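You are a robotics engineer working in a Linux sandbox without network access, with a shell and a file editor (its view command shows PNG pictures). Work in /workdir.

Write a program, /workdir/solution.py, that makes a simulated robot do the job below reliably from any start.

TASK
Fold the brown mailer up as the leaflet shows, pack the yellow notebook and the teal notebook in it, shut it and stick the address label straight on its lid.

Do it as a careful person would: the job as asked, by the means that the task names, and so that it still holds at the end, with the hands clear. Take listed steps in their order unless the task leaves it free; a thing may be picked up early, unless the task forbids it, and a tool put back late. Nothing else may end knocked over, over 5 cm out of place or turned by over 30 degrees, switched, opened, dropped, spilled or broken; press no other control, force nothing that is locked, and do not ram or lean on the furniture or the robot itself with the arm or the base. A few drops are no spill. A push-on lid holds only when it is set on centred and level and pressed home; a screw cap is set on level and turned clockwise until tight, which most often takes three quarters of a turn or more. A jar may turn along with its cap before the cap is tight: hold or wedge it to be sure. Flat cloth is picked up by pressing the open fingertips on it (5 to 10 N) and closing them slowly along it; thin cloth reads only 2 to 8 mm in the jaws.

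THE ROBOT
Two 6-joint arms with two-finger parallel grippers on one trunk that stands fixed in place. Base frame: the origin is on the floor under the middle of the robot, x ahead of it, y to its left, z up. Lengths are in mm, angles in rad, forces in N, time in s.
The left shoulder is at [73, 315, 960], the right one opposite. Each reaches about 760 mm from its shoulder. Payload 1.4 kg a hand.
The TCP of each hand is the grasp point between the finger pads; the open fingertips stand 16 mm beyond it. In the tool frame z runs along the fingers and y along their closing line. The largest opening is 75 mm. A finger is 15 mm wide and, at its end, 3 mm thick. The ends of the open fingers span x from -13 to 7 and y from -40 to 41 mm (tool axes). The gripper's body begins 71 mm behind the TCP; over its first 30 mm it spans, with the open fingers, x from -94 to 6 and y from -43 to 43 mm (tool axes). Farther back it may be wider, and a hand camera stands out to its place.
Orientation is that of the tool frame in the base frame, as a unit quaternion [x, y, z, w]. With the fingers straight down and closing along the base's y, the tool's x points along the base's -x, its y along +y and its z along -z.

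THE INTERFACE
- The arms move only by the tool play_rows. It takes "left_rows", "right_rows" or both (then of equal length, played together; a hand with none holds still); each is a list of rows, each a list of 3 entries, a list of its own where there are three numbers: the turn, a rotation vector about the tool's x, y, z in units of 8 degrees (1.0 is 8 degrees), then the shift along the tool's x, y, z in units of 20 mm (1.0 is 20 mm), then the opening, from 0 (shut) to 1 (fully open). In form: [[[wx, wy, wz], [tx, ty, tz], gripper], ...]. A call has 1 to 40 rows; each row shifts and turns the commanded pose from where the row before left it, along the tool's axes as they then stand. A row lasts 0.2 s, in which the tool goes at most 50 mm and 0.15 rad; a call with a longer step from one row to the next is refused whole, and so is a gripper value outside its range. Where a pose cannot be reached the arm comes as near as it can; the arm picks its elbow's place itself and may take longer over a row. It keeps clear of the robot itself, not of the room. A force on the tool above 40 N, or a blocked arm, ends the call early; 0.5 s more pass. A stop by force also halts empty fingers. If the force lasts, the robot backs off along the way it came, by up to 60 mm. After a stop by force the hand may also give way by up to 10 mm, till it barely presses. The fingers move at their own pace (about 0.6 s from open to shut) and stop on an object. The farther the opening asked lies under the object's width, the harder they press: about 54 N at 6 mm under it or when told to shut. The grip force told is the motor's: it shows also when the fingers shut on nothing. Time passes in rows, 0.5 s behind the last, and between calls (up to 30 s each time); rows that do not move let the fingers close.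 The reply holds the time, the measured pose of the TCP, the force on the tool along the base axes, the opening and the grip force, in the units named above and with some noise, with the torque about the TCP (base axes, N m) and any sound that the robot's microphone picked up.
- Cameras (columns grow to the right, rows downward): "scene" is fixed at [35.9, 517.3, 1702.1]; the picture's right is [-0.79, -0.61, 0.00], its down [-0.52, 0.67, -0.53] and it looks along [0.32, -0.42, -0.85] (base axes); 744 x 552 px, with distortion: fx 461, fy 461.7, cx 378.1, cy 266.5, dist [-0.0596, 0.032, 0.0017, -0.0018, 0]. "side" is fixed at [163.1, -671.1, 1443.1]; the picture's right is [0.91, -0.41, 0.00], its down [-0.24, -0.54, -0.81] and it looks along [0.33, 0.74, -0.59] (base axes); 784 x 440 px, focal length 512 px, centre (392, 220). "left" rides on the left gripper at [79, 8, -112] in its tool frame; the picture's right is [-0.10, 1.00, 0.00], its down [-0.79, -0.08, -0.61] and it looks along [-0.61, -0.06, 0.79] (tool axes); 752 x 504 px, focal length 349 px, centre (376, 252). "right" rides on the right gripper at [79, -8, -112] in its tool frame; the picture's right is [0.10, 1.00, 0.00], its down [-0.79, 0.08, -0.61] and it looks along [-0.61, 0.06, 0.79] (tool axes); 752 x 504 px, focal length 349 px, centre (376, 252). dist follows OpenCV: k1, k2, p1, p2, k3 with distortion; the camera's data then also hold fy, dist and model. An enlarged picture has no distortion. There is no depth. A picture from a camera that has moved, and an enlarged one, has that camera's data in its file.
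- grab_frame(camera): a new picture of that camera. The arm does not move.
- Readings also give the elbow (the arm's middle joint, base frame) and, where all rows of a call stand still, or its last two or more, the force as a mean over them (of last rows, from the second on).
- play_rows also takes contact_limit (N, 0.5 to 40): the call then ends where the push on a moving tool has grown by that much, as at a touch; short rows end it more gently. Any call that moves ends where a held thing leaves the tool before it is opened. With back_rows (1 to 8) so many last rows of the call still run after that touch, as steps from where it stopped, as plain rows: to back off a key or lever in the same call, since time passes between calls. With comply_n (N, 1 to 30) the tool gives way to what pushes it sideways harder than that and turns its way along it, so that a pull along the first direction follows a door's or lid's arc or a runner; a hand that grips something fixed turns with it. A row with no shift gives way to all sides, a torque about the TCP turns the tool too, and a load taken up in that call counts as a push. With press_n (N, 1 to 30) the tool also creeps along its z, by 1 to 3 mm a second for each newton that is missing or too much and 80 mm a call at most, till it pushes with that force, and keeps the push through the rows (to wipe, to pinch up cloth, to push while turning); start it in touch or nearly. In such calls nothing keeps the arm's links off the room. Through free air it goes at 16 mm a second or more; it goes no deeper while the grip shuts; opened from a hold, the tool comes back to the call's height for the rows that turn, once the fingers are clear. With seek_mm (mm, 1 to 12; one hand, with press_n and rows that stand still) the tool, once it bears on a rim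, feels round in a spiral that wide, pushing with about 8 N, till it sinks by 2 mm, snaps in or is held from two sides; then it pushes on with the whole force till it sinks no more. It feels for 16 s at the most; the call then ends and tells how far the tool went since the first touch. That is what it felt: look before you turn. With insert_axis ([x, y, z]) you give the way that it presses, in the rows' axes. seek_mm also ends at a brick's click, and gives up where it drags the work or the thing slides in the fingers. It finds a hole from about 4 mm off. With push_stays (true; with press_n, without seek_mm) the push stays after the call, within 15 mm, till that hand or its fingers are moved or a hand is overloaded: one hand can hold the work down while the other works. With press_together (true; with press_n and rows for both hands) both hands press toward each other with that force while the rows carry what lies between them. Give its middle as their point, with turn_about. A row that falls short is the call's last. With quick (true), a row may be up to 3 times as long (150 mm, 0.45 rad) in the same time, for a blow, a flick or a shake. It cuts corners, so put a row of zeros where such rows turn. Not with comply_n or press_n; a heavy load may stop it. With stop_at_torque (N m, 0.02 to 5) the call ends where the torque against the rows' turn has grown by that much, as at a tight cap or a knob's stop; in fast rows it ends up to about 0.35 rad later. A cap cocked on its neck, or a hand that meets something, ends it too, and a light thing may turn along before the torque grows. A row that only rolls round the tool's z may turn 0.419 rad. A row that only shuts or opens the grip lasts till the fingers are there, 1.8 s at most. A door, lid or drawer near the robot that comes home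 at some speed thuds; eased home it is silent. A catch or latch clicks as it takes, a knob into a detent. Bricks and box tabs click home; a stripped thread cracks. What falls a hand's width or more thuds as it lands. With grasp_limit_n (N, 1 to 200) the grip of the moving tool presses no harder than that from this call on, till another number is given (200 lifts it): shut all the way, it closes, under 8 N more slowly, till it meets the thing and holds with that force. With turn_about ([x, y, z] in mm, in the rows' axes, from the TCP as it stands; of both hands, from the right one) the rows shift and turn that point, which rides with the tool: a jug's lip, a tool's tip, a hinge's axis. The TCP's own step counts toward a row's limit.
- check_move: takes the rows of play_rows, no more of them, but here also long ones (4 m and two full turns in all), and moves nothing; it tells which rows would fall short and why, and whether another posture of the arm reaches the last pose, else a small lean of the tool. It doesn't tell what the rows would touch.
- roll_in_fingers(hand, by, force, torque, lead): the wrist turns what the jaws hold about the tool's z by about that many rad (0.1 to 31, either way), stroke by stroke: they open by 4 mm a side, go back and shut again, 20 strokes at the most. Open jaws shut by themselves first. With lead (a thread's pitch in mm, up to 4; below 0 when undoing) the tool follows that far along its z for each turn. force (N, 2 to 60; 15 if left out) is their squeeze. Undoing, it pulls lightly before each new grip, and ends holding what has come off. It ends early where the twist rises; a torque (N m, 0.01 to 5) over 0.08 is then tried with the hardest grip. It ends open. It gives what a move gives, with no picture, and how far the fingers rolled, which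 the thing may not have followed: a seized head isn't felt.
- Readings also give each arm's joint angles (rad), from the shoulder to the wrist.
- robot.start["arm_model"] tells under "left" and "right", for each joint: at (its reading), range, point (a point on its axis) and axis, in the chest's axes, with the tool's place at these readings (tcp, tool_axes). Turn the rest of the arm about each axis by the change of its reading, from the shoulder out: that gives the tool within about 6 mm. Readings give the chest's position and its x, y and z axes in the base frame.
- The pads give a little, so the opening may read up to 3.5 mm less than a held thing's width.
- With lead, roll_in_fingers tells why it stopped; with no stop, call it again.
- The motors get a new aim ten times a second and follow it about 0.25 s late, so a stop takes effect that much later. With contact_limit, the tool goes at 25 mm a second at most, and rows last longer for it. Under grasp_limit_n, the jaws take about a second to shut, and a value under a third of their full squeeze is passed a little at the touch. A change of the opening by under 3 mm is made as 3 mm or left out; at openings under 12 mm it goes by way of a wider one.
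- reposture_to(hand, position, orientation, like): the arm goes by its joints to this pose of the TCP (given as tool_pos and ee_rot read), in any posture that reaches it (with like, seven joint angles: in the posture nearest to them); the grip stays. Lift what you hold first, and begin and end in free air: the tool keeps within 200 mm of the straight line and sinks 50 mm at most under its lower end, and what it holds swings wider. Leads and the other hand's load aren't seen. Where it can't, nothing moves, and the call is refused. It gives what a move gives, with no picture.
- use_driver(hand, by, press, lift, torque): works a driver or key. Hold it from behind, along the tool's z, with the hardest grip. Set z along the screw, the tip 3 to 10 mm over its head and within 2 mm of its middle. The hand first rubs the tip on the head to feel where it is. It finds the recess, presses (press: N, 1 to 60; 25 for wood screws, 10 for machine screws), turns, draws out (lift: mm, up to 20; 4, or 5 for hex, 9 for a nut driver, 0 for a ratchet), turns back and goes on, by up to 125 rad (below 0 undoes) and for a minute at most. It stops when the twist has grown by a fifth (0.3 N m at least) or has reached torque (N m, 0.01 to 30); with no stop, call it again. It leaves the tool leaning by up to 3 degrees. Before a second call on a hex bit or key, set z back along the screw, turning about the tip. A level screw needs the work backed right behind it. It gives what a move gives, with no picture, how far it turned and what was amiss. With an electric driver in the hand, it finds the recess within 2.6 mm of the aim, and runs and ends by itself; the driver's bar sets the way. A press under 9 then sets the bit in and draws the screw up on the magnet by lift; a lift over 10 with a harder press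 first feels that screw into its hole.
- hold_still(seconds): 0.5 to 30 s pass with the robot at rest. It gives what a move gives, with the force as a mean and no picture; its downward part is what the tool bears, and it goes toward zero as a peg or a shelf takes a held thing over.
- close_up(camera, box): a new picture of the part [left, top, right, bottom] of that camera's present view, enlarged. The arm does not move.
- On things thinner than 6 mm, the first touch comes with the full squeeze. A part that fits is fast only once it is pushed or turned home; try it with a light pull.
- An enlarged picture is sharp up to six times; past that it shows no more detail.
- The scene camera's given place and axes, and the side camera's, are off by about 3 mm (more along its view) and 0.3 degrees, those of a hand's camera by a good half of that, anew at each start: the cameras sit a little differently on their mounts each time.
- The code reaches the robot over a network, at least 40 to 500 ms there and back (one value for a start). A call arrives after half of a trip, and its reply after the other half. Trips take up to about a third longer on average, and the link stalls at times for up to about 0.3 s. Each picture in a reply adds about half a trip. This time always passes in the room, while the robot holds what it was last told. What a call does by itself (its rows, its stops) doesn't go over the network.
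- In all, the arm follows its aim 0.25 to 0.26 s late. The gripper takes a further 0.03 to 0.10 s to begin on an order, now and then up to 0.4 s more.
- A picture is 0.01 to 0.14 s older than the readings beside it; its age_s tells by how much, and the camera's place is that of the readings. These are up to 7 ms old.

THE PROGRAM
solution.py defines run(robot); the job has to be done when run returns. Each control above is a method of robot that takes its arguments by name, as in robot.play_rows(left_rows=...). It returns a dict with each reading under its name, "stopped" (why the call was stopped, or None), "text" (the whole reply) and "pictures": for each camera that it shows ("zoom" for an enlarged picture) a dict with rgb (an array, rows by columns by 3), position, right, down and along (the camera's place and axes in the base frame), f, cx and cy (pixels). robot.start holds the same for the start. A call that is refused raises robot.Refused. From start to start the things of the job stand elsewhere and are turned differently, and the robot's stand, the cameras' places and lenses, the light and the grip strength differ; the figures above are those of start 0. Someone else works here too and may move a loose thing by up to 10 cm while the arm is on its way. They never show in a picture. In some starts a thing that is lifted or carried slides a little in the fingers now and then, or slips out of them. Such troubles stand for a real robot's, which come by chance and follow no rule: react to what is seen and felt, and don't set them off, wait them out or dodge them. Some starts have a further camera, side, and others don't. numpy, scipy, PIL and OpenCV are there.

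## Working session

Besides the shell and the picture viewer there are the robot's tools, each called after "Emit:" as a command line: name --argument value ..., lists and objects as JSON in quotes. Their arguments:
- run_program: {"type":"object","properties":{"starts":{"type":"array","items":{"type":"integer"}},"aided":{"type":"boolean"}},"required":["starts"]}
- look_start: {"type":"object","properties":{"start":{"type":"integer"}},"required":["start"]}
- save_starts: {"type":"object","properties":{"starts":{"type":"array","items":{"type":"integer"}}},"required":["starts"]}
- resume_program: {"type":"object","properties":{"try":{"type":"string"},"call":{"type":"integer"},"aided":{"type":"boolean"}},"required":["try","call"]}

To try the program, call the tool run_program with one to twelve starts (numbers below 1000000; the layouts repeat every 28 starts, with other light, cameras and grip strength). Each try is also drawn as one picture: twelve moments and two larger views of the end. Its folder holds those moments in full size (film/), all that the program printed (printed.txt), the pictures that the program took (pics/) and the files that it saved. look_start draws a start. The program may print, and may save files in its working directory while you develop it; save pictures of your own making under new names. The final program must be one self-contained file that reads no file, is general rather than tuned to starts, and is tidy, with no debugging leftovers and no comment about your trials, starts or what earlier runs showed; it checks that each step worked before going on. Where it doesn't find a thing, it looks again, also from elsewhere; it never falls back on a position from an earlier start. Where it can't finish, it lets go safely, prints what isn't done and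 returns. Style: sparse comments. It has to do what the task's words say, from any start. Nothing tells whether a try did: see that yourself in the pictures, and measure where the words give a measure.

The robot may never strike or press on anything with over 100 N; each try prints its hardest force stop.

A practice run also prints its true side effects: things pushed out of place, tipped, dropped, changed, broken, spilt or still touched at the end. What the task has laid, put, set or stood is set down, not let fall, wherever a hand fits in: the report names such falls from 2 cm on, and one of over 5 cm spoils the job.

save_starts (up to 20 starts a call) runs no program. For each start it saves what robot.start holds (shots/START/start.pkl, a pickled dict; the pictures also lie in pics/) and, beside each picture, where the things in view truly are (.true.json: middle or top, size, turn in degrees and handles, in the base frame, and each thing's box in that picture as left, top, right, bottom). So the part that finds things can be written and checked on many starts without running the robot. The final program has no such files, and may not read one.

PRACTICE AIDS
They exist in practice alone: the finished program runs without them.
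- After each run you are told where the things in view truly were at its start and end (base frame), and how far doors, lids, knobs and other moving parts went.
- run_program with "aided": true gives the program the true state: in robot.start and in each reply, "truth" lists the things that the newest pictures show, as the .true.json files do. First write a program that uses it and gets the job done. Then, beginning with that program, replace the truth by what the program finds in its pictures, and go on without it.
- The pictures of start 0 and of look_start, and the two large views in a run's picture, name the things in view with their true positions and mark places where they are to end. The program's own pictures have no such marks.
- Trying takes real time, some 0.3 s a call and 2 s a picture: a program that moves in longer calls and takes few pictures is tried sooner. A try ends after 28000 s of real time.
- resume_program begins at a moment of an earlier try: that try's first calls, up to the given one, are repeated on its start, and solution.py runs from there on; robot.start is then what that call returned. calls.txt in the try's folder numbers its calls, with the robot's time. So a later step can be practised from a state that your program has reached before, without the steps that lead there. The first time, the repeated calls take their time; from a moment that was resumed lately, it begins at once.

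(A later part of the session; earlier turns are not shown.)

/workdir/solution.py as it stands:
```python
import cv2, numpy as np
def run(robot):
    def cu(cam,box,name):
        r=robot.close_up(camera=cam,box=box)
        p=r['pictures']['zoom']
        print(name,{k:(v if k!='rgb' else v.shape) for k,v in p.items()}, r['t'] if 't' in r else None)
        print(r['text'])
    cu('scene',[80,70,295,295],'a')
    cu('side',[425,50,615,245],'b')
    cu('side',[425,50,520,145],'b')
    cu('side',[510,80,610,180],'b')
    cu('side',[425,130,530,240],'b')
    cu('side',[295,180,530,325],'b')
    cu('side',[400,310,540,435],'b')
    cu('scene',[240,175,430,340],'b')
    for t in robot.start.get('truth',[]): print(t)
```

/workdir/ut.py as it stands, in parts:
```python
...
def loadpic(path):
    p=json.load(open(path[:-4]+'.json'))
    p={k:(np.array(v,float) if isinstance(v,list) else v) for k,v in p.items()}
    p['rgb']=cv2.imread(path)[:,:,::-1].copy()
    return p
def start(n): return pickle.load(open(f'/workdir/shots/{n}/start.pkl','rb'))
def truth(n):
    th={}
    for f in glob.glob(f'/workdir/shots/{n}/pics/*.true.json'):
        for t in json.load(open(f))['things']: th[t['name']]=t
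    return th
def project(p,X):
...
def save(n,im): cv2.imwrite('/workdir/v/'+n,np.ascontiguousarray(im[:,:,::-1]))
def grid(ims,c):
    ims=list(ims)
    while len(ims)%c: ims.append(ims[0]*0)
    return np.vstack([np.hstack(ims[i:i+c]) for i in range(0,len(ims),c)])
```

View /workdir/v/b1.jpg

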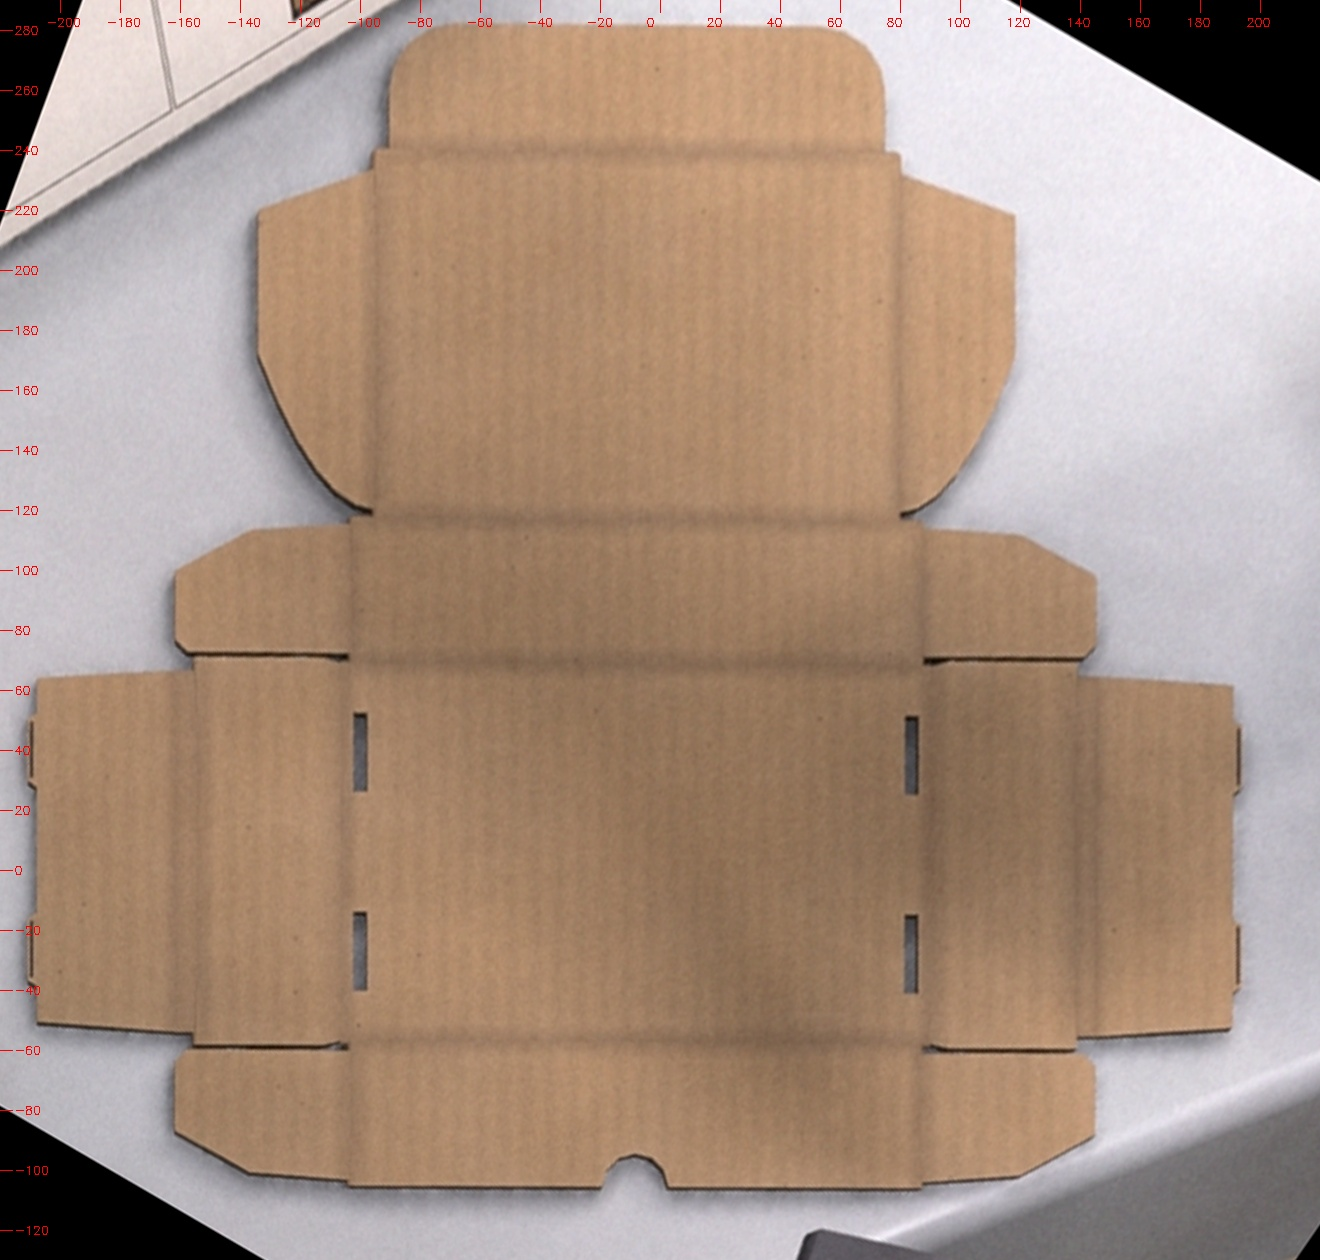

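```bash
cd /workdir
cat > dev.py <<'E'
import pickle, time
class Log:
    def __init__(s,robot):
        s.r=robot; s.start=robot.start; s.Refused=robot.Refused; s.log=[('start',{},s.strip(robot.start))]
    def strip(s,r):
        d={k:v for k,v in r.items() if k!='pictures'}
        d['pictures']={c:{k:v for k,v in p.items() if k!='rgb'} for c,p in r.get('pictures',{}).items()}
        return d
    def __getattr__(s,n):
        f=getattr(s.r,n)
        def g(**k):
            r=f(**k); s.log.append((n,k,s.strip(r))); return r
        return g
    def dump(s): pickle.dump(s.log,open('log.pkl','wb'))
E
cat > e1.py <<'E'
import numpy as np, cv2
from scipy.spatial.transform import Rotation as Rot
np.set_printoptions(precision=1,suppress=True,linewidth=200)
def run(robot):
    robot=Log(robot)
    try: body(robot)
    finally: robot.dump()
def body(robot):
    def show(r,h='right'):
        print(r['t'],r[h+'_tool_pos'],np.degrees((Rot.from_quat(r[h+'_ee_rot'])*Rot.from_quat([0,1,0,0]).inv()).as_rotvec()),r[h+'_wrist_force'],r[h+'_gripper_width'],r['stopped'],list(r['pictures']))
    Z=[0,0,0]
    show(robot.start)
    r=robot.play_rows(right_rows=[[Z,Z,1]]); show(r); print(r['text'], list(r))
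    r=robot.play_rows(right_rows=[[Z,Z,1]]); show(r)
    r=robot.play_rows(right_rows=[[Z,[-1,0,0],1]]*5); show(r)
    r=robot.play_rows(right_rows=[[Z,Z,1]]); show(r)
    r=robot.play_rows(right_rows=[[Z,Z,1]]*3); show(r)
    r=robot.hold_still(seconds=1); show(r)
    r=robot.play_rows(right_rows=[[Z,[1,0,0],1]]*5); show(r)
    r=robot.play_rows(right_rows=[[Z,[-1,0,0],1]]*5); show(r)
    for i in range(6):
        r=robot.play_rows(right_rows=[[Z,[0,0,.1],1]]); show(r)
    for i in range(6):
        r=robot.play_rows(right_rows=[[Z,[0,0,-.1],1]]); show(r)
    for i in range(6):
        r=robot.play_rows(right_rows=[[Z,[0,.1,0],1]]); show(r)
    for i in range(6):
        r=robot.play_rows(right_rows=[[Z,[0,-.1,0],1]]); show(r)
    print(robot.check_move(right_rows=[[[0,0,5],[-5,0,0],1]]))
    print(robot.check_move(right_rows=[[[0,0,5],[-50,0,0],1]]))
    r=robot.play_rows(right_rows=[[[0,0,1],[-2,0,0],1]]*3); show(r)
    r=robot.play_rows(right_rows=[[Z,Z,1]]*3); show(r)
    r=robot.play_rows(right_rows=[[[0,0,-1],Z,1],[Z,[2,0,0],1]]*3); show(r)
    r=robot.grab_frame(camera='right'); print(list(r),r['text'])
E
cat dev.py e1.py > solution.py
```

```text
(no output)
```

Emit:
run_program --starts '[22]' --aided true

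```text
start 22: the program ran to its end; ended at 44 s after 38 calls; force stops 0; side effects: none; picture: runs/004_start22/film.png
truly, at the start (base frame, mm): brown mailer middle [450.0, 13.0, 761.0], turned -83.0 degrees; yellow notebook middle [465.0, 356.0, 815.0], turned -180.0 degrees; brown mailer inside top [454.0, 14.0, 763.0], turned -83.0 degrees; teal notebook middle [451.0, 302.0, 815.0], turned -180.0 degrees; address label middle [583.0, -292.0, 835.0], turned -88.0 degrees; brown mailer left front ear middle [351.0, 125.0, 761.0], turned to -0.0 degrees (shut 90.0, open 0.0); brown mailer left inner wall middle [429.0, 189.0, 761.0], turned to 0.0 degrees (shut 90.0, open 0.0); brown mailer left wall top middle [432.0, 162.0, 761.0], turned to 0.0 degrees (shut 90.0, open 0.0); brown mailer left outer wall middle [435.0, 135.0, 761.0], turned to 0.0 degrees (shut 90.0, open 0.0); brown mailer front wall middle [364.0, 3.0, 761.0], turned to 0.0 degrees (shut 90.0, open 0.0); brown mailer right front ear middle [379.0, -118.0, 761.0], turned to -0.0 degrees (shut 90.0, open 0.0); sample holder middle [458.0, 329.0, 776.0], turned -105.0 degrees; brown mailer left back ear middle [520.0, 145.0, 761.0], turned to 0.0 degrees (shut 90.0, open 0.0); brown mailer right outer wall middle [464.0, -108.0, 761.0], turned to 0.0 degrees (shut 90.0, open 0.0); brown mailer right wall top middle [467.0, -136.0, 761.0], turned to 0.0 degrees (shut 90.0, open 0.0); brown mailer right inner wall middle [470.0, -162.0, 761.0], turned to 0.0 degrees (shut 90.0, open 0.0)
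truly, at the end (base frame, mm): brown mailer middle [450.0, 13.0, 761.0], turned -83.0 degrees; yellow notebook middle [465.0, 356.0, 815.0], turned -180.0 degrees; brown mailer inside top [454.0, 14.0, 763.0], turned -83.0 degrees; teal notebook middle [451.0, 302.0, 815.0], turned -180.0 degrees; address label middle [583.0, -292.0, 835.0], turned -88.0 degrees; brown mailer left front ear middle [351.0, 125.0, 761.0], turned to -0.0 degrees (shut 90.0, open 0.0); brown mailer left inner wall middle [429.0, 189.0, 761.0], turned to 0.0 degrees (shut 90.0, open 0.0); brown mailer left wall top middle [432.0, 162.0, 761.0], turned to 0.0 degrees (shut 90.0, open 0.0); brown mailer right front ear middle [379.0, -118.0, 761.0], turned to -0.0 degrees (shut 90.0, open 0.0); brown mailer left outer wall middle [435.0, 135.0, 761.0], turned to 0.0 degrees (shut 90.0, open 0.0); brown mailer front wall middle [364.0, 3.0, 761.0], turned to 0.0 degrees (shut 90.0, open 0.0); sample holder middle [458.0, 329.0, 776.0], turned -105.0 degrees; brown mailer left back ear middle [520.0, 145.0, 761.0], turned to 0.0 degrees (shut 90.0, open 0.0); brown mailer right outer wall middle [464.0, -108.0, 761.0], turned to 0.0 degrees (shut 90.0, open 0.0); brown mailer right wall top middle [467.0, -136.0, 761.0], turned to 0.0 degrees (shut 90.0, open 0.0); brown mailer right inner wall middle [470.0, -162.0, 761.0], turned to 0.0 degrees (shut 90.0, open 0.0)
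truly, parts that move: brown mailer left front ear turns from 90 (shut) to 0 (open) degrees: -0 at the start, -0 to -0 on the way, -0 at the end; brown mailer left inner wall turns from 90 (shut) to 0 (open) degrees: 0 at the start, 0 to 0 on the way, 0 at the end; brown mailer left wall top turns from 90 (shut) to 0 (open) degrees: 0 at the start, 0 to 0 on the way, 0 at the end; brown mailer left outer wall turns from 90 (shut) to 0 (open) degrees: 0 at the start, 0 to 0 on the way, 0 at the end; brown mailer front wall turns from 90 (shut) to 0 (open) degrees: 0 at the start, 0 to 0 on the way, 0 at the end; brown mailer right front ear turns from 90 (shut) to 0 (open) degrees: -0 at the start, -0 to -0 on the way, -0 at the end; brown mailer left back ear turns from 90 (shut) to 0 (open) degrees: 0 at the start, 0 to 0 on the way, 0 at the end; brown mailer right outer wall turns from 90 (shut) to 0 (open) degrees: 0 at the start, 0 to 0 on the way, 0 at the end
front ear', 'centre': [379.0, -118.0, 761.0], 'handles': [[386.0, -141.0, 761.0]], 'moves': 'turns', 'axis': [-0.99, -0.12, 0.0], 'pivot': [374.0, -91.0, 761.0], 'now': -0.0, 'shut_open': [90.0, 0.0]}, {'name': 'brown mailer front wall', 'centre': [364.0, 3.0, 761.0], 'moves': 'turns', 'axis': [-0.12, 0.99, 0.0], 'pivot': [388.0, 6.0, 761.0], 'now': 0.0, 'shut_open': [90.0, 0.0]}, {'name': 'brown mailer left front ear', 'centre': [351.0, 125.0, 761.0], 'handles': [[352.0, 148.0, 761.0]], 'moves': 'turns', 'axis': [0.99, 0.12, 0.0], 'pivot': [352.0, 97.0, 761.0], 'now': -0.0, 'shut_open': [90.0, 0.0]}, {'name': 'brown mailer left inner wall', 'centre': [429.0, 189.0, 761.0], 'handles': [[427.0, 204.0, 761.0]], 'moves': 'turns', 'axis': [0.99, 0.12, 0.0], 'pivot': [432.0, 165.0, 761.0], 'now': 0.0, 'shut_open':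 [90.0, 0.0]}, {'name': 'brown mailer left wall top', 'centre': [432.0, 162.0, 761.0], 'moves': 'turns', 'axis': [0.99, 0.12, 0.0], 'pivot': [433.0, 159.0, 761.0], 'now': 0.0, 'shut_open': [90.0, 0.0]}, {'name': 'brown mailer right outer wall', 'centre': [464.0, -108.0, 761.0], 'moves': 'turns', 'axis': [-0.99, -0.12, 0.0], 'pivot': [461.0, -84.0, 761.0], 'now': 0.0, 'shut_open': [90.0, 0.0]}, {'name': 'brown mailer left outer wall', 'centre': [435.0, 135.0, 761.0], 'moves': 'turns', 'axis': [0.99, 0.12, 0.0], 'pivot': [438.0, 111.0, 761.0], 'now': 0.0, 'shut_open': [90.0, 0.0]}, {'name': 'brown mailer right wall top', 'centre': [467.0, -136.0, 761.0], 'moves': 'turns', 'axis': [-0.99, -0.12, 0.0], 'pivot': [467.0, -132.0, 761.0], 'now': 0.0, 'shut_open': [90.0, 0.0]}, {'name': 'brown mailer right inner wall', 'centre': [470.0, -162.0, 761.0], 'handles': [[472.0, -178.0, 761.0]], 'moves': 'turns', 'axis': [-0.99, -0.12, 0.0], 'pivot': [468.0, -139.0, 761.0], 'now': 0.0, 'shut_open': [90.0, 0.0]}, {'name': 'sample holder', 'centre': [458.0, 329.0, 776.0], 'size': [104.0, 120.0, 33.0], 'yaw': -105.0, 'tilt': 0, 'foot_top_z': [760.0, 793.0]}, {'name': 'brown mailer left back ear', 'centre': [520.0, 145.0, 761.0], 'handles': [[514.0, 167.0, 761.0]], 'moves': 'turns', 'axis': [0.99, 0.12, 0.0], 'pivot': [525.0, 118.0, 761.0], 'now': 0.0, 'shut_open': [90.0, 0.0]}], 'pictures': {}}
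40.0 [392.2, -70.5, 974.8] [ 0.1 -0.8 -5.4] [-4.8, -3.5, -3.5] 75.1 None []
41.5 [392.4, -70.5, 974.8] [ 0.1 -0.8 -5.4] [-4.8, -1.8, -1.6] 75.1 None []
43.5 [278.0, -91.7, 972.8] [ 0.  -0.5 18.1] [4.3, 3.5, 2.5] 75.1 None []
['stopped', 'text', 'taken', 'truth', 'pictures'] taken
```

```bash
cd /workdir; ls runs/004_start22; cut -c1-330 runs/004_start22/printed.txt
```

```text
calls.txt
film
film.png
log.pkl
pics
printed.txt
solution.py
0.0 [264.2, -69.8, 974.6] [-0.2 -0.2  0.2] [0.0, -0.1, 0.5] 75.1 None ['scene', 'right', 'left', 'side']
1.0 [264.3, -69.9, 974.6] [-0.2 -0.2  0.2] [0.2, 0.4, -0.7] 75.1 None []
t: 1.0
left_tool_pos: [343.2, 195.8, 974.9]
left_ee_rot: [-0.001, 1.0, -0.001, 0.002]
left_wrist_force: [-0.6, 0.7, 0.4]
left_mean force: [-0.15, 0.11, -0.15]
left_torque: [0.0, 0.01, -0.02]
left_gripper_width: 75.1
left_grasp_force: 0.1
left_joint angles: [0.307, 0.271, 0.0, 1.538, 1.33, 1.569, 0.309]
left_elbow: [146.1, 273.1, 1214.1]
right_tool_pos: [264.3, -69.9, 974.6]
right_ee_rot: [-0.002, 1.0, -0.002, 0.002]
right_wrist_force: [0.2, 0.4, -0.7]
right_mean force: [0.49, -0.47, 0.03]
right_torque: [-0.03, -0.05, 0.0]
right_gripper_width: 75.1
right_grasp_force: 0.1
right_joint angles: [0.75, 0.253, 0.0, 1.559, 1.33, 1.574, 0.745]
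right_elbow: [122.9, -241.0, 1216.0]
right joints allow a turn about the tool's z of: [1.222, -2.967]
chest position: [0.0, -0.0, 960.0]
chest axes: [[1.0, 0.0, 0.0], [0.0, 1.0, 0.0], [0.0, 0.0, 1.0]] ['stopped', 'text', 't', 'left_tool_pos', 'left_ee_rot', 'left_wrist_force', 'left_mean force', 'left_torque', 'left_gripper_width', 'left_grasp_force', 'left_joint angles', 'left_elbow', 'right_tool_pos', 'right_ee_rot', 'right_wrist_force', 'right_mean force', 'ri
2.1 [264.3, -69.9, 974.6] [-0.2 -0.2  0.2] [0.0, -0.4, -0.4] 75.1 None []
4.0 [363.0, -69.1, 975.0] [-0.2 -0.3  0.2] [-8.6, -3.9, -3.7] 75.1 None []
5.1 [363.2, -69.0, 975.1] [-0.2 -0.3  0.1] [-3.4, -2.8, -1.6] 75.1 None []
6.5 [363.3, -69.0, 975.2] [-0.2 -0.3  0.1] [-3.5, -1.9, -1.7] 75.1 None []
8.4 [363.4, -69.0, 975.2] [-0.2 -0.3  0.1] [-4.0, -2.4, -2.0] 75.1 None []
10.3 [265.6, -69.4, 973.5] [-0.3 -0.1  0.3] [6.4, 4.0, 3.0] 75.1 None []
12.2 [362.0, -69.5, 974.8] [-0.2 -0.3  0.1] [-7.0, -4.5, -3.1] 75.1 None []
13.2 [363.6, -68.6, 974.3] [-0.1 -0.5  0.1] [0.2, 0.9, 0.3] 75.1 None []
14.3 [364.0, -68.8, 973.8] [-0.1 -0.5  0.2] [5.8, 4.2, 3.1] 75.1 None []
15.3 [363.8, -68.9, 971.3] [-0.1 -0.5  0.2] [2.4, 1.9, 2.2] 75.1 None []
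16.4 [363.2, -69.4, 968.0] [-0.2 -0.2  0.2] [1.1, 1.2, 0.7] 75.1 None []
17.5 [363.9, -68.9, 966.7] [-0.2 -0.3  0.2] [1.0, 0.6, 0.8] 75.1 None []
18.6 [363.7, -68.8, 963.7] [-0.3 -0.2  0.2] [0.4, 0.5, 1.2] 75.1 None []
19.7 [363.5, -69.3, 963.9] [-0.3 -0.1  0.2] [-0.2, 0.7, -1.2] 75.1 None []
20.8 [363.8, -69.0, 966.4] [-0.2 -0.2  0.2] [-2.2, -1.8, -1.4] 75.1 None []
21.8 [363.5, -69.3, 968.0] [-0.3 -0.2  0.2] [-1.8, -0.6, -1.0] 75.1 None []
22.9 [364.2, -68.8, 971.4] [-0.1 -0.3  0.2] [-2.3, -1.2, -1.9] 75.1 None []
23.9 [363.5, -69.4, 972.9] [-0.2 -0.3  0.2] [-4.4, -3.2, -2.1] 75.1 None []
25.0 [363.5, -69.5, 975.0] [-0.2 -0.3  0.2] [-9.9, -4.6, -4.4] 75.1 None []
26.1 [364.1, -67.5, 975.6] [-0.1 -0.3  0.3] [-4.4, -2.8, -2.3] 75.1 None []
27.1 [364.6, -66.8, 975.5] [-0.1 -0.3  0.3] [-2.5, -2.2, -1.2] 75.1 None []
28.2 [364.8, -65.1, 975.9] [-0.1 -0.3  0.2] [-8.5, -5.2, -4.0] 75.1 None []
29.2 [364.8, -63.2, 975.5] [-0.1 -0.3  0.3] [-2.8, -2.3, -1.4] 75.1 None []
30.4 [364.7, -61.3, 976.2] [-0.1 -0.3  0.3] [-3.1, -2.7, -1.3] 75.1 None []
31.5 [364.3, -59.3, 976.0] [-0.1 -0.3  0.3] [-3.0, -3.1, -2.0] 75.1 None []
32.6 [364.5, -59.5, 976.1] [-0.1 -0.3  0.3] [0.1, -0.3, 0.8] 75.1 None []
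33.7 [365.1, -60.9, 974.8] [-0.2 -0.3  0.1] [1.0, 1.0, 0.5] 75.1 None []
34.8 [363.6, -62.6, 973.4] [-0.5  0.1  0.1] [6.2, 5.2, 1.7] 75.1 None []
35.9 [363.7, -64.2, 973.7] [-0.5  0.   0.2] [8.3, 5.4, 3.6] 75.1 None []
37.0 [363.1, -66.6, 973.7] [-0.5  0.1  0.2] [3.3, 2.2, 1.0] 75.1 None []
38.2 [363.4, -68.3, 973.2] [-0.5  0.1  0.2] [3.8, 3.5, 2.2] 75.1 None []
{'stopped': None, 'text': 'right hand would fall short: row 1 (row 1: joint 4 at its end (1 is at the shoulder); short by 71.0 mm and 0.489 rad; no clear posture reaches the last pose from here; it does with the tool turned by [0.262, 0.017, 0.0] rad about the base axes)', 'right hand would fall short': 'row 1 (row 1: joint 4 at
{'stopped': None, 'text': 'right hand would fall short: row 1 (row 1: joint 4 at its end (1 is at the shoulder); short by 977.0 mm and 0.681 rad; no clear posture reaches the last pose from here)', 'right hand would fall short': 'row 1 (row 1: joint 4 at its end (1 is at the shoulder); short by 977.0 mm and 0.681 rad; no clear p
40.0 [392.2, -70.5, 974.8] [ 0.1 -0.8 -5.4] [-4.8, -3.5, -3.5] 75.1 None []
41.5 [392.4, -70.5, 974.8] [ 0.1 -0.8 -5.4] [-4.8, -1.8, -1.6] 75.1 None []
43.5 [278.0, -91.7, 972.8] [ 0.  -0.5 18.1] [4.3, 3.5, 2.5] 75.1 None []
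['stopped', 'text', 'taken', 'truth', 'pictures'] taken
```

```bash
cd /workdir; python3 -c "
from ut import *
from scipy.spatial.transform import Rotation as Rot
np.set_printoptions(precision=2)
def zero(m,q):
    R=np.eye(3);t=np.zeros(3); P=[];A=[]
    for i in range(7):
        p=np.array(m['point'][i]);a=np.array(m['axis'][i])
        P.append(R@p+t);A.append(R@a)
        if i==2: continue
        r=Rot.from_rotvec(a/np.linalg.norm(a)*(q[i]-m['at'][i])).as_matrix()
        t=t+R@(p-r@p);R=R@r
    return np.array(P),np.array(A),R@np.array(m['tcp'])+t,R@np.array(m['tool_axes']).T
for n in (0,5,22):
  for h in ('left','right'):
    m=start(n)['arm_model'][h]
    P,A,t,R=zero(m,[0,0,0,np.pi/2,np.pi/2,np.pi/2,0])
    print(n,h,P.tolist() if 0 else P.ravel(),t); 
    if n==0: print(A.ravel(),R.ravel())
"

```

```text
0 left [ 60.   300.   -40.9   80.02 299.95   0.    80.02 299.95   0.    80.02 299.95 264.02 325.05 299.98 324.02 364.48 299.98 250.   325.04 300.05 214.72] [281.03 299.95  83.68]
[ 0.  0. -1. -0.  1.  0.  0.  0.  0. -0.  1.  0. -0.  1.  0.  1.  0.  0.  0.  0.  1.] [-1. -0. -0. -0.  1. -0.  0. -0. -1.]
0 right [  60.   -300.    -40.9    80.03 -300.02    0.     80.03 -300.02    0.     80.01 -299.95  264.01  324.97 -299.96  323.95  364.56 -299.99  249.93  324.98 -300.01  214.63] [ 280.99 -300.01   83.63]
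[ 0.  0.  1. -0.  1.  0.  0.  0.  0. -0.  1.  0. -0.  1.  0. -1. -0.  0. -0. -0. -1.] [-1. -0. -0. -0.  1. -0.  0. -0. -1.]
5 left [ 60.   300.   -40.9   80.04 299.95  -0.    80.04 299.95  -0.    79.97 300.   263.98 324.92 300.02 324.   364.47 299.96 250.01 324.99 300.01 214.7 ] [281.   300.04  83.7 ]
5 right [  60.   -300.    -40.9    79.97 -299.94    0.     79.97 -299.94    0.     80.01 -299.98  263.99  325.   -299.94  324.04  364.51 -299.96  250.    324.91 -299.99  214.74] [ 280.96 -300.     83.69]
22 left [ 60.   300.   -40.9   80.05 299.97   0.    80.05 299.97   0.    80.02 299.98 264.03 325.06 299.93 324.01 364.48 299.95 249.98 325.02 299.97 214.71] [281.05 299.98  83.64]
22 right [  60.   -300.    -40.9    80.02 -299.93    0.     80.02 -299.93    0.     80.   -300.    264.04  325.03 -299.94  323.95  364.57 -300.04  249.94  325.02 -300.09  214.65] [ 280.93 -300.04   83.68]
```

```bash
cd /workdir
cat > core.py <<'E'
import numpy as np
import cv2
from scipy.spatial.transform import Rotation as Rot

np.set_printoptions(precision=1, suppress=True, linewidth=200)
HANDS = ('left', 'right')
X, Y, Z = np.eye(3)


def unit(v):
    v = np.asarray(v, float)
    return v / np.linalg.norm(v)


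def rot(v):
    return cv2.Rodrigues(np.asarray(v, float))[0]


def rotvec(R):
    return Rot.from_matrix(R).as_rotvec()


def pose(R=None, p=None):
    T = np.eye(4)
    if R is not None:
        T[:3, :3] = R
    if p is not None:
        T[:3, 3] = p
    return T


def inv(T):
    return pose(T[:3, :3].T, -T[:3, :3].T @ T[:3, 3])


def apply(T, P):
    return np.asarray(P, float) @ T[:3, :3].T + T[:3, 3]


def hinge(point, axis, angle):
    R = rot(np.asarray(axis, float) * angle)
    return pose(R, point - R @ point)


def aim(z, x):
    """Tool orientation with the fingers along z and the camera side toward x."""
    z = unit(z)
    x = unit(x - np.dot(x, z) * z)
    return np.column_stack([x, np.cross(z, x), z])


def blend(A, B, s):
    return pose(A[:3, :3] @ rot(s * rotvec(A[:3, :3].T @ B[:3, :3])), A[:3, 3] + s * (B[:3, 3] - A[:3, 3]))


def wrap(a):
    return (a + np.pi) % (2 * np.pi) - np.pi


class Chain:
    """Kinematics of one arm; joint vectors have six entries."""
    REST = np.array([0, 0, np.pi / 2, np.pi / 2, np.pi / 2, 0])
    LO = np.array([-2.583, -1.536, 0.035, -1.536, 0.035, -2.059])
    HI = np.array([3.019, 2.059, 3.054, 1.536, 3.107, 2.059])

    def __init__(self, hand):
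        s = self.s = 1 if hand == 'left' else -1
        self.base = np.array([60., 300 * s, 960])
        self.points = self.base + np.array([[0, 0, 0], [20, 0, 0], [20, 0, 264], [265, 0, 324], [265, 0, 250], [265, 0, 250.]])
        self.axes = np.array([-s * Z, Y, Y, Y, s * X, s * Z])
        self.tool = pose(np.diag([-1., 1, -1]), self.base + [221, 0, 83.7])

    def links(self, q):
        T, out = np.eye(4), []
        for p, a, d in zip(self.points, self.axes, q - self.REST):
            T = T @ hinge(p, a, d)
            out.append(T)
        return out

    def fk(self, q):
        return self.links(q)[-1] @ self.tool

    def ik(self, T):
        x, z = T[:3, 0], T[:3, 2]
        w = T[:3, 3] - 166.3 * z - 44 * x - self.base
        az = np.arctan2(w[1], w[0])
        e, n = np.array([np.cos(az), np.sin(az), 0]), np.array([-np.sin(az), np.cos(az), 0])
        pitch = np.arctan2(-z @ e, -z[2])
        side = np.arcsin(np.clip(z @ n, -1, 1))
        r, h = w @ e + 74 * np.sin(pitch) - 20, w[2] + 74 * np.cos(pitch)
        a, b, d = 264., np.hypot(245, 60), np.hypot(r, h)
        bend = np.arccos(np.clip((d * d - a * a - b * b) / (2 * a * b), -1, 1))
        q2 = np.arctan2(r, h) - np.arctan2(b * np.sin(bend), a + b * np.cos(bend))
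        q3 = bend + np.arctan2(60, 245)
        q = np.array([-self.s * az, q2, q3, wrap(pitch + np.pi - q2 - q3), np.pi / 2 + self.s * side, 0])
        R = self.fk(q)[:3, :3]
        q[5] = -self.s * np.arctan2(x @ R[:, 1], x @ R[:, 0])
        return q, d - (a + b)

    def margin(self, T):
        """Least distance to a joint's end in rad; negative where the pose is out of reach."""
        q, over = self.ik(T)
        return min(np.min(q - self.LO), np.min(self.HI - q), -over / 100)
E
python3 -c "
from core import *
import pickle
L=pickle.load(open('runs/004_start22/log.pkl','rb'))
np.set_printoptions(precision=3)
for n,k,r in L[::8]:
  for h in HANDS:
    if h+'_tool_pos' not in r: continue
    c=Chain(h); q=np.delete(r[h+'_joint angles'],2); T=pose(Rot.from_quat(r[h+'_ee_rot']).as_matrix(),r[h+'_tool_pos'])
    print(c.fk(q)[:3,3]-T[:3,3], c.ik(T)[0]-q)
rng=np.random.default_rng(0)
for h in HANDS:
  c=Chain(h)
  for i in range(3):
    q=np.array([.3,.5,1.5,.8,1.57,0])+rng.uniform(-.6,.6,6); print(c.ik(c.fk(q))[0]-q)
print(L[-2][2]['right_tool_pos'])
"

```

```text
[-0.176  0.356 -0.339] [ 0.002 -0.002  0.001 -0.002  0.001 -0.   ]
[-0.362 -0.176  0.354] [ 0.001  0.001 -0.    -0.001  0.002 -0.   ]
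[ 0.182  0.011 -0.422] [ 0.001 -0.002  0.001 -0.     0.001  0.001]
[-0.236 -0.122  0.049] [ 0.001 -0.    -0.    -0.001  0.001  0.001]
[ 0.182  0.111 -0.422] [ 0.001 -0.002  0.001 -0.     0.001  0.001]
[-0.059 -0.347 -0.003] [ 0.001  0.001 -0.001  0.     0.    -0.   ]
[ 0.182  0.111 -0.422] [ 0.001 -0.002  0.001 -0.     0.001  0.001]
[0.068 0.137 0.288] [-0.     0.001 -0.001  0.001 -0.    -0.002]
[ 0.182  0.111 -0.522] [ 0.001 -0.002  0.    -0.     0.001  0.001]
[0.505 0.024 0.069] [ 0.001 -0.     0.001  0.001  0.     0.001]
[-0.  0. -0.  0. -0.  0.]
[-0.  0. -0. -0.  0. -0.]
[ 0. -0.  0.  0.  0. -0.]
[-0. -0.  0. -0. -0.  0.]
[ 0. -0.  0.  0. -0.  0.]
[-0.  0. -0.  0.  0. -0.]
[278.0, -91.7, 972.8]
```

```bash
cd /workdir; cat > e2.py <<'E'
class Rig:
    def __init__(s,robot):
        s.r=robot; s.last=robot.start
        s.chain={h:Chain(h) for h in HANDS}
        s.cmd={h:s.read(h) for h in HANDS}; s.g={h:1. for h in HANDS}
    def read(s,h):
        return pose(Rot.from_quat(s.last[h+'_ee_rot']).as_matrix(),s.last[h+'_tool_pos'])
    def goq(s,h,T,g=None,v=30):
        c=s.chain[h]; q0=c.ik(s.cmd[h])[0]; q1=c.ik(T)[0]
        if g is not None: s.g[h]=g
        n=int(np.ceil(max(np.abs(q1-q0).sum()/.14,np.linalg.norm(T[:3,3]-s.cmd[h][:3,3])/v,1)))
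        rows=[];A=s.cmd[h]
        for i in range(1,n+1):
            B=c.fk(q0+(q1-q0)*i/n); D=inv(A)@B; A=B
            rows.append([(rotvec(D[:3,:3])/np.radians(8)).tolist(),(D[:3,3]/20).tolist(),s.g[h]])
        rows+= [[[0,0,0],[0,0,0],s.g[h]]]*2
        for i in range(0,len(rows),40): s.last=s.r.play_rows(**{h+'_rows':rows[i:i+40]})
        s.cmd[h]=T
        D=inv(T)@s.read(h); print(h,n,s.read(h)[:3,3]-T[:3,3],np.degrees(rotvec(D[:3,:3])),s.last['stopped'])
def run(robot):
    robot=Log(robot)
    try: body(robot)
    finally: robot.dump()
def body(robot):
    rig=Rig(robot)
    c=[t for t in robot.start['truth'] if t['name']=='brown mailer'][0]['centre']
    rng=np.random.default_rng(1)
    park={h:pose(aim(-Z,-X),[250,400*Chain(h).s,1000]) for h in HANDS}
    for h in HANDS: rig.goq(h,park[h],1)
    for h in HANDS:
        ch=rig.chain[h]; k=0
        while k<22:
            R=rot([rng.uniform(-.7,.7),rng.uniform(-.9,.4),0])@rot(Z*rng.uniform(-2,2))@aim(-Z,-X)
            look=R@unit([-.4,0,.9])
            if look[2]>-.6: continue
            tgt=np.array(c)+[rng.uniform(0,80),rng.uniform(-40,40),0]
            p=tgt-look*rng.uniform(230,340)-R@[79,0,-112]
            T=pose(R,p)
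            if ch.margin(T)<.1 or p[2]<870 or p[0]>560 or abs(p[1])>200: continue
            k+=1
            rig.goq(h,T,1.0 if k%3 else 0.0)
            robot.grab_frame(camera=h)
        rig.goq(h,park[h],1)
    robot.grab_frame(camera='scene');robot.grab_frame(camera='side')
E
cat core.py dev.py e2.py > solution.py
```

```text
(no output)
```

Emit:
run_program --starts '[22]' --aided true

```text
start 22: the program ran to its end; ended at 273 s after 95 calls; force stops 0; side effects: none; picture: runs/005_start22/film.png
truly, at the start (base frame, mm): brown mailer middle [450.0, 13.0, 761.0], turned -83.0 degrees; yellow notebook middle [465.0, 356.0, 815.0], turned -180.0 degrees; brown mailer inside top [454.0, 14.0, 763.0], turned -83.0 degrees; teal notebook middle [451.0, 302.0, 815.0], turned -180.0 degrees; address label middle [583.0, -292.0, 835.0], turned -88.0 degrees; brown mailer left front ear middle [351.0, 125.0, 761.0], turned to -0.0 degrees (shut 90.0, open 0.0); brown mailer left inner wall middle [429.0, 189.0, 761.0], turned to 0.0 degrees (shut 90.0, open 0.0); brown mailer left wall top middle [432.0, 162.0, 761.0], turned to 0.0 degrees (shut 90.0, open 0.0); brown mailer left outer wall middle [435.0, 135.0, 761.0], turned to 0.0 degrees (shut 90.0, open 0.0); brown mailer front wall middle [364.0, 3.0, 761.0], turned to 0.0 degrees (shut 90.0, open 0.0); brown mailer right front ear middle [379.0, -118.0, 761.0], turned to -0.0 degrees (shut 90.0, open 0.0); sample holder middle [458.0, 329.0, 776.0], turned -105.0 degrees; brown mailer left back ear middle [520.0, 145.0, 761.0], turned to 0.0 degrees (shut 90.0, open 0.0); brown mailer right outer wall middle [464.0, -108.0, 761.0], turned to 0.0 degrees (shut 90.0,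 open 0.0); brown mailer right wall top middle [467.0, -136.0, 761.0], turned to 0.0 degrees (shut 90.0, open 0.0); brown mailer right inner wall middle [470.0, -162.0, 761.0], turned to 0.0 degrees (shut 90.0, open 0.0)
truly, at the end (base frame, mm): brown mailer middle [450.0, 13.0, 761.0], turned -83.0 degrees; yellow notebook middle [465.0, 356.0, 815.0], turned -180.0 degrees; brown mailer inside top [454.0, 14.0, 763.0], turned -83.0 degrees; teal notebook middle [451.0, 302.0, 815.0], turned -180.0 degrees; address label middle [583.0, -292.0, 835.0], turned -88.0 degrees; sample holder middle [458.0, 329.0, 776.0], turned -105.0 degrees; brown mailer left inner wall middle [429.0, 189.0, 761.0], turned to 0.0 degrees (shut 90.0, open 0.0); brown mailer left front ear middle [351.0, 125.0, 761.0], turned to -0.0 degrees (shut 90.0, open 0.0); brown mailer left wall top middle [432.0, 162.0, 761.0], turned to 0.0 degrees (shut 90.0, open 0.0); brown mailer right front ear middle [379.0, -118.0, 761.0], turned to -0.0 degrees (shut 90.0, open 0.0); brown mailer left outer wall middle [435.0, 135.0, 761.0], turned to 0.0 degrees (shut 90.0, open 0.0); brown mailer right inner wall middle [470.0, -162.0, 761.0], turned to 0.0 degrees (shut 90.0, open 0.0); brown mailer right wall top middle [467.0, -136.0, 761.0], turned to 0.0 degrees (shut 90.0, open 0.0); brown mailer right outer wall middle [464.0, -108.0, 761.0], turned to 0.0 degrees (shut 90.0, open 0.0); brown mailer left back ear middle [520.0, 145.0, 761.0], turned to 0.0 degrees (shut 90.0, open 0.0); label feeder middle [623.0, -290.0, 797.0], turned -88.0 degrees
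truly, parts that move: brown mailer left front ear turns from 90 (shut) to 0 (open) degrees: -0 at the start, -0 to -0 on the way, -0 at the end; brown mailer left inner wall turns from 90 (shut) to 0 (open) degrees: 0 at the start, 0 to 0 on the way, 0 at the end; brown mailer left wall top turns from 90 (shut) to 0 (open) degrees: 0 at the start, 0 to 0 on the way, 0 at the end; brown mailer left outer wall turns from 90 (shut) to 0 (open) degrees: 0 at the start, 0 to 0 on the way, 0 at the end; brown mailer front wall turns from 90 (shut) to 0 (open) degrees: 0 at the start, 0 to 0 on the way, 0 at the end; brown mailer right front ear turns from 90 (shut) to 0 (open) degrees: -0 at the start, -0 to -0 on the way, -0 at the end; brown mailer left back ear turns from 90 (shut) to 0 (open) degrees: 0 at the start, 0 to 0 on the way, 0 at the end; brown mailer right outer wall turns from 90 (shut) to 0 (open) degrees: 0 at the start, 0 to 0 on the way, 0 at the end
left 15 [1.1 1.  0.2] [-0.3 -0.1  0. ] None
right 22 [ 2.3 -1.  -0.2] [ 0.6  0.1 -0.1] None
left 36 [0.1 1.  1.2] [-0.2  0.  -0.2] None
left 24 [-1.1 -0.2  0.3] [ 0.  -0.5  0.3] None
left 11 [-0.6  0.3 -4.5] [-0.7  0.4 -0.4] None
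left 14 [-1.5 -2.5  1.1] [-0.1 -0.3  0.4] None
left 19 [-0.7  0.2 -1.5] [ 0.4  0.3 -0.9] None
left 14 [0.4 0.3 2.1] [-0.1 -0.4 -0.3] None
left 12 [-0.8 -0.9 -0.4] [-0.   0.2  0.7] None
left 26 [ 0.3  0.1 -1.1] [-0.3  0.4 -0. ] None
left 11 [0.5 0.8 1.2] [ 0.   0.  -0.2] None
left 29 [-0.3 -0.5  0.7] [-0.4  0.3  0.1] None
left 24 [ 0.7  0.5 -2. ] [0.3 0.6 0.4] None
left 16 [-1.2  0.1 -2.8] [-0.5  0.3  0.3] None
left 9 [ 1.1  1.2 -5.4] [-0.3 -0.2 -0. ] None
left 13 [0.3 0.3 1.8] [ 0.   0.1 -0.7] None
left 12 [1.4 0.2 1.5] [-0.   0.2  0.1] None
left 25 [-0.6 -0.8 -1.7] [-0.3  0.3  0. ] None
left 25 [ 0.8 -0.2  1.6] [ 0.4 -0.2  0.3] None
left 12 [2.1 0.5 3.9] [ 0.3 -0.2 -0.6] None
left 13 [ 0.9  0.9 -2.7] [ 0.5  0.3 -0.2] None
left 9 [ 0.2  0.  -3.3] [-0.3  0.7  0.4] None
left 7 [0.3 0.9 0.2] [ 0.  -0.  -0.5] None
left 11 [0.4 0.8 0.4] [ 0.  -0.1 -0.6] None
left 27 [2.3 0.  0.2] [-0.2  0.1  0.6] None
right 44 [ 0.8 -0.6  2.1] [-0.1  0.2  0. ] None
right 25 [-1.4  0.7  0. ] [-0.4 -0.3  0.4] None
right 26 [ 0.1 -1.6  1.3] [-0.1 -0.1  0.7] None
right 17 [-1.1 -0.1 -3.3] [ 0.3  0.5 -0.5] None
right 13 [-1.2  1.6  0. ] [-0.2  0.5 -0.6] None
right 20 [ 0.3  0.  -2.7] [0.3 0.4 0.2] None
right 10 [-0.8  0.2 -0.2] [ 0.1 -0.1 -0.6] None
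right 11 [ 0.2 -0.9  2.1] [-0.2  0.   0.2] None
right 9 [-0.5  1.1 -1.6] [-0.1  0.1  0.3] None
right 20 [ 0.2 -0.6  1.1] [ 0.2 -0.4  0.4] None
right 15 [ 0.9 -0.6  1.4] [-0.6 -0.3 -0. ] None
right 15 [-0.4  0.6 -1.3] [-0.   0.3 -0.2] None
right 18 [-0.4  0.2  1.5] [ 0.1 -0.2 -0.3] None
right 9 [-2.7  0.2  1.5] [ 0.2 -0.  -0.4] None
right 28 [ 0.9 -0.1 -2.4] [-0.4  0.2  0.3] None
right 28 [ 0.5 -1.1  1. ] [-0.3 -0.  -0.2] None
right 14 [-0.8  1.   1.9] [-0.1 -0.3 -0.8] None
right 38 [ 1.1 -0.6  0.1] [-0.2 -0.3  0.8] None
right 22 [-1.4 -0.8 -3.9] [ 0.4 -0.1 -0.6] None
right 34 [ 0.  -0.8 -2.1] [0.2 0.  0.1] None
right 24 [ 0.  -1.3 -2. ] [-0.4  0.1  0.5] None
right 23 [-0.1 -0.4  0.8] [ 0.2  0.1 -0.6] None
right 27 [3.7 0.  0.2] [-0.1 -0.2  0. ] None
```

```bash
cd /workdir; cat > model.py <<'E'


def _mirror(pts):
    return [(-x, y) for x, y in pts[::-1]]


def _panels():
    """name: (parent, a point of the crease, its axis, outline), in the flat blank's frame; z = 0 is mid card."""
    arc = [(82.5 - 22 + 22 * np.cos(a), 253 + 22 * np.sin(a)) for a in np.linspace(0, np.pi / 2, 5)]
    notch = [(11 * np.cos(a), -110.5 + 11 * np.sin(a)) for a in np.linspace(np.pi, 0, 7)]
    P = {'floor': (None, None, None, [(-98.2, -62.5), (98.2, -62.5), (98.2, 62.5), (-98.2, 62.5)]),
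         'front': ('floor', (0, -62.5), -X, [(-95, -110.5)] + notch + [(95, -110.5), (95, -62.5), (-95, -62.5)]),
         'back': ('floor', (0, 62.5), X, [(-95, 62.5), (95, 62.5), (95, 110.5), (-95, 110.5)]),
         'lid': ('back', (0, 110.5), X, [(-87.3, 110.5), (87.3, 110.5), (87.3, 232), (-87.3, 232)]),
         'tuck': ('lid', (0, 232), X, [(-82.5, 232), (82.5, 232)] + arc + _mirror(arc))}
    ear = [(95, 65.7), (149.5, 65.7), (153.5, 69.7), (153.5, 93), (128.5, 106.5), (95, 109)]
    side = {'fear': ('front', 95, [(x, -y) for x, y in ear[::-1]]),
            'bear': ('back', 95, ear),
            'outer': ('floor', 98.2, [(98.2, -64), (146.2, -64), (146.2, 64), (98.2, 64)]),
            'top': ('outer', 146.2, [(146.2, -60), (153, -60), (153, 60), (146.2, 60)]),
            'inner': ('top', 153, [(153, -59.7), (199.2, -57), (199.2, 57), (153, 59.7)]),
            'wing': ('lid', 87.3, [(87.3, 113), (94, 114.5), (101, 119.5), (110, 131), (119, 146.5), (126.4, 165),
                                   (126.4, 212), (87.3, 225.5)])}
    for s, tag in ((1, 'R'), (-1, 'L')):
        for name, (parent, x, pts) in side.items():
            P[name + tag] = (parent + tag if parent in side else parent, (s * x, 0), -s * Y, pts if s > 0 else _mirror(pts))
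    return {k: (a, b and np.array([*b, 0.]), c, np.array([(x, y, 0.) for x, y in d])) for k, (a, b, c, d) in P.items()}


PANELS = _panels()


def panel_poses(B, angles):
    out = {}
    for name, (parent, point, axis, _) in PANELS.items():
        out[name] = B if parent is None else out[parent] @ hinge(point, axis, np.radians(angles.get(name, 0)))
    return out
E
cat > t1.py <<'E'
exec(open('core.py').read()); exec(open('model.py').read())
from ut import *
import sys
B=pose(rot(Z*np.radians(-83)),[450,13,761.5])
ims=[]
for f in sorted(glob.glob('runs/005_start22/pics/*_[lr]*.png'))[2::4]:
    p=loadpic(f); im=p['rgb'].copy()
    for k,T in panel_poses(B,{}).items():
        uv=project(p,apply(T,PANELS[k][3])); cv2.polylines(im,[np.int32(uv*16)],True,(0,255,0),1,cv2.LINE_AA,4)
    ims.append(cv2.resize(im,None,fx=.66,fy=.66,interpolation=cv2.INTER_AREA))
save('a.jpg',grid(ims,4))
E
python3 t1.py
```

```text
(no output)
```

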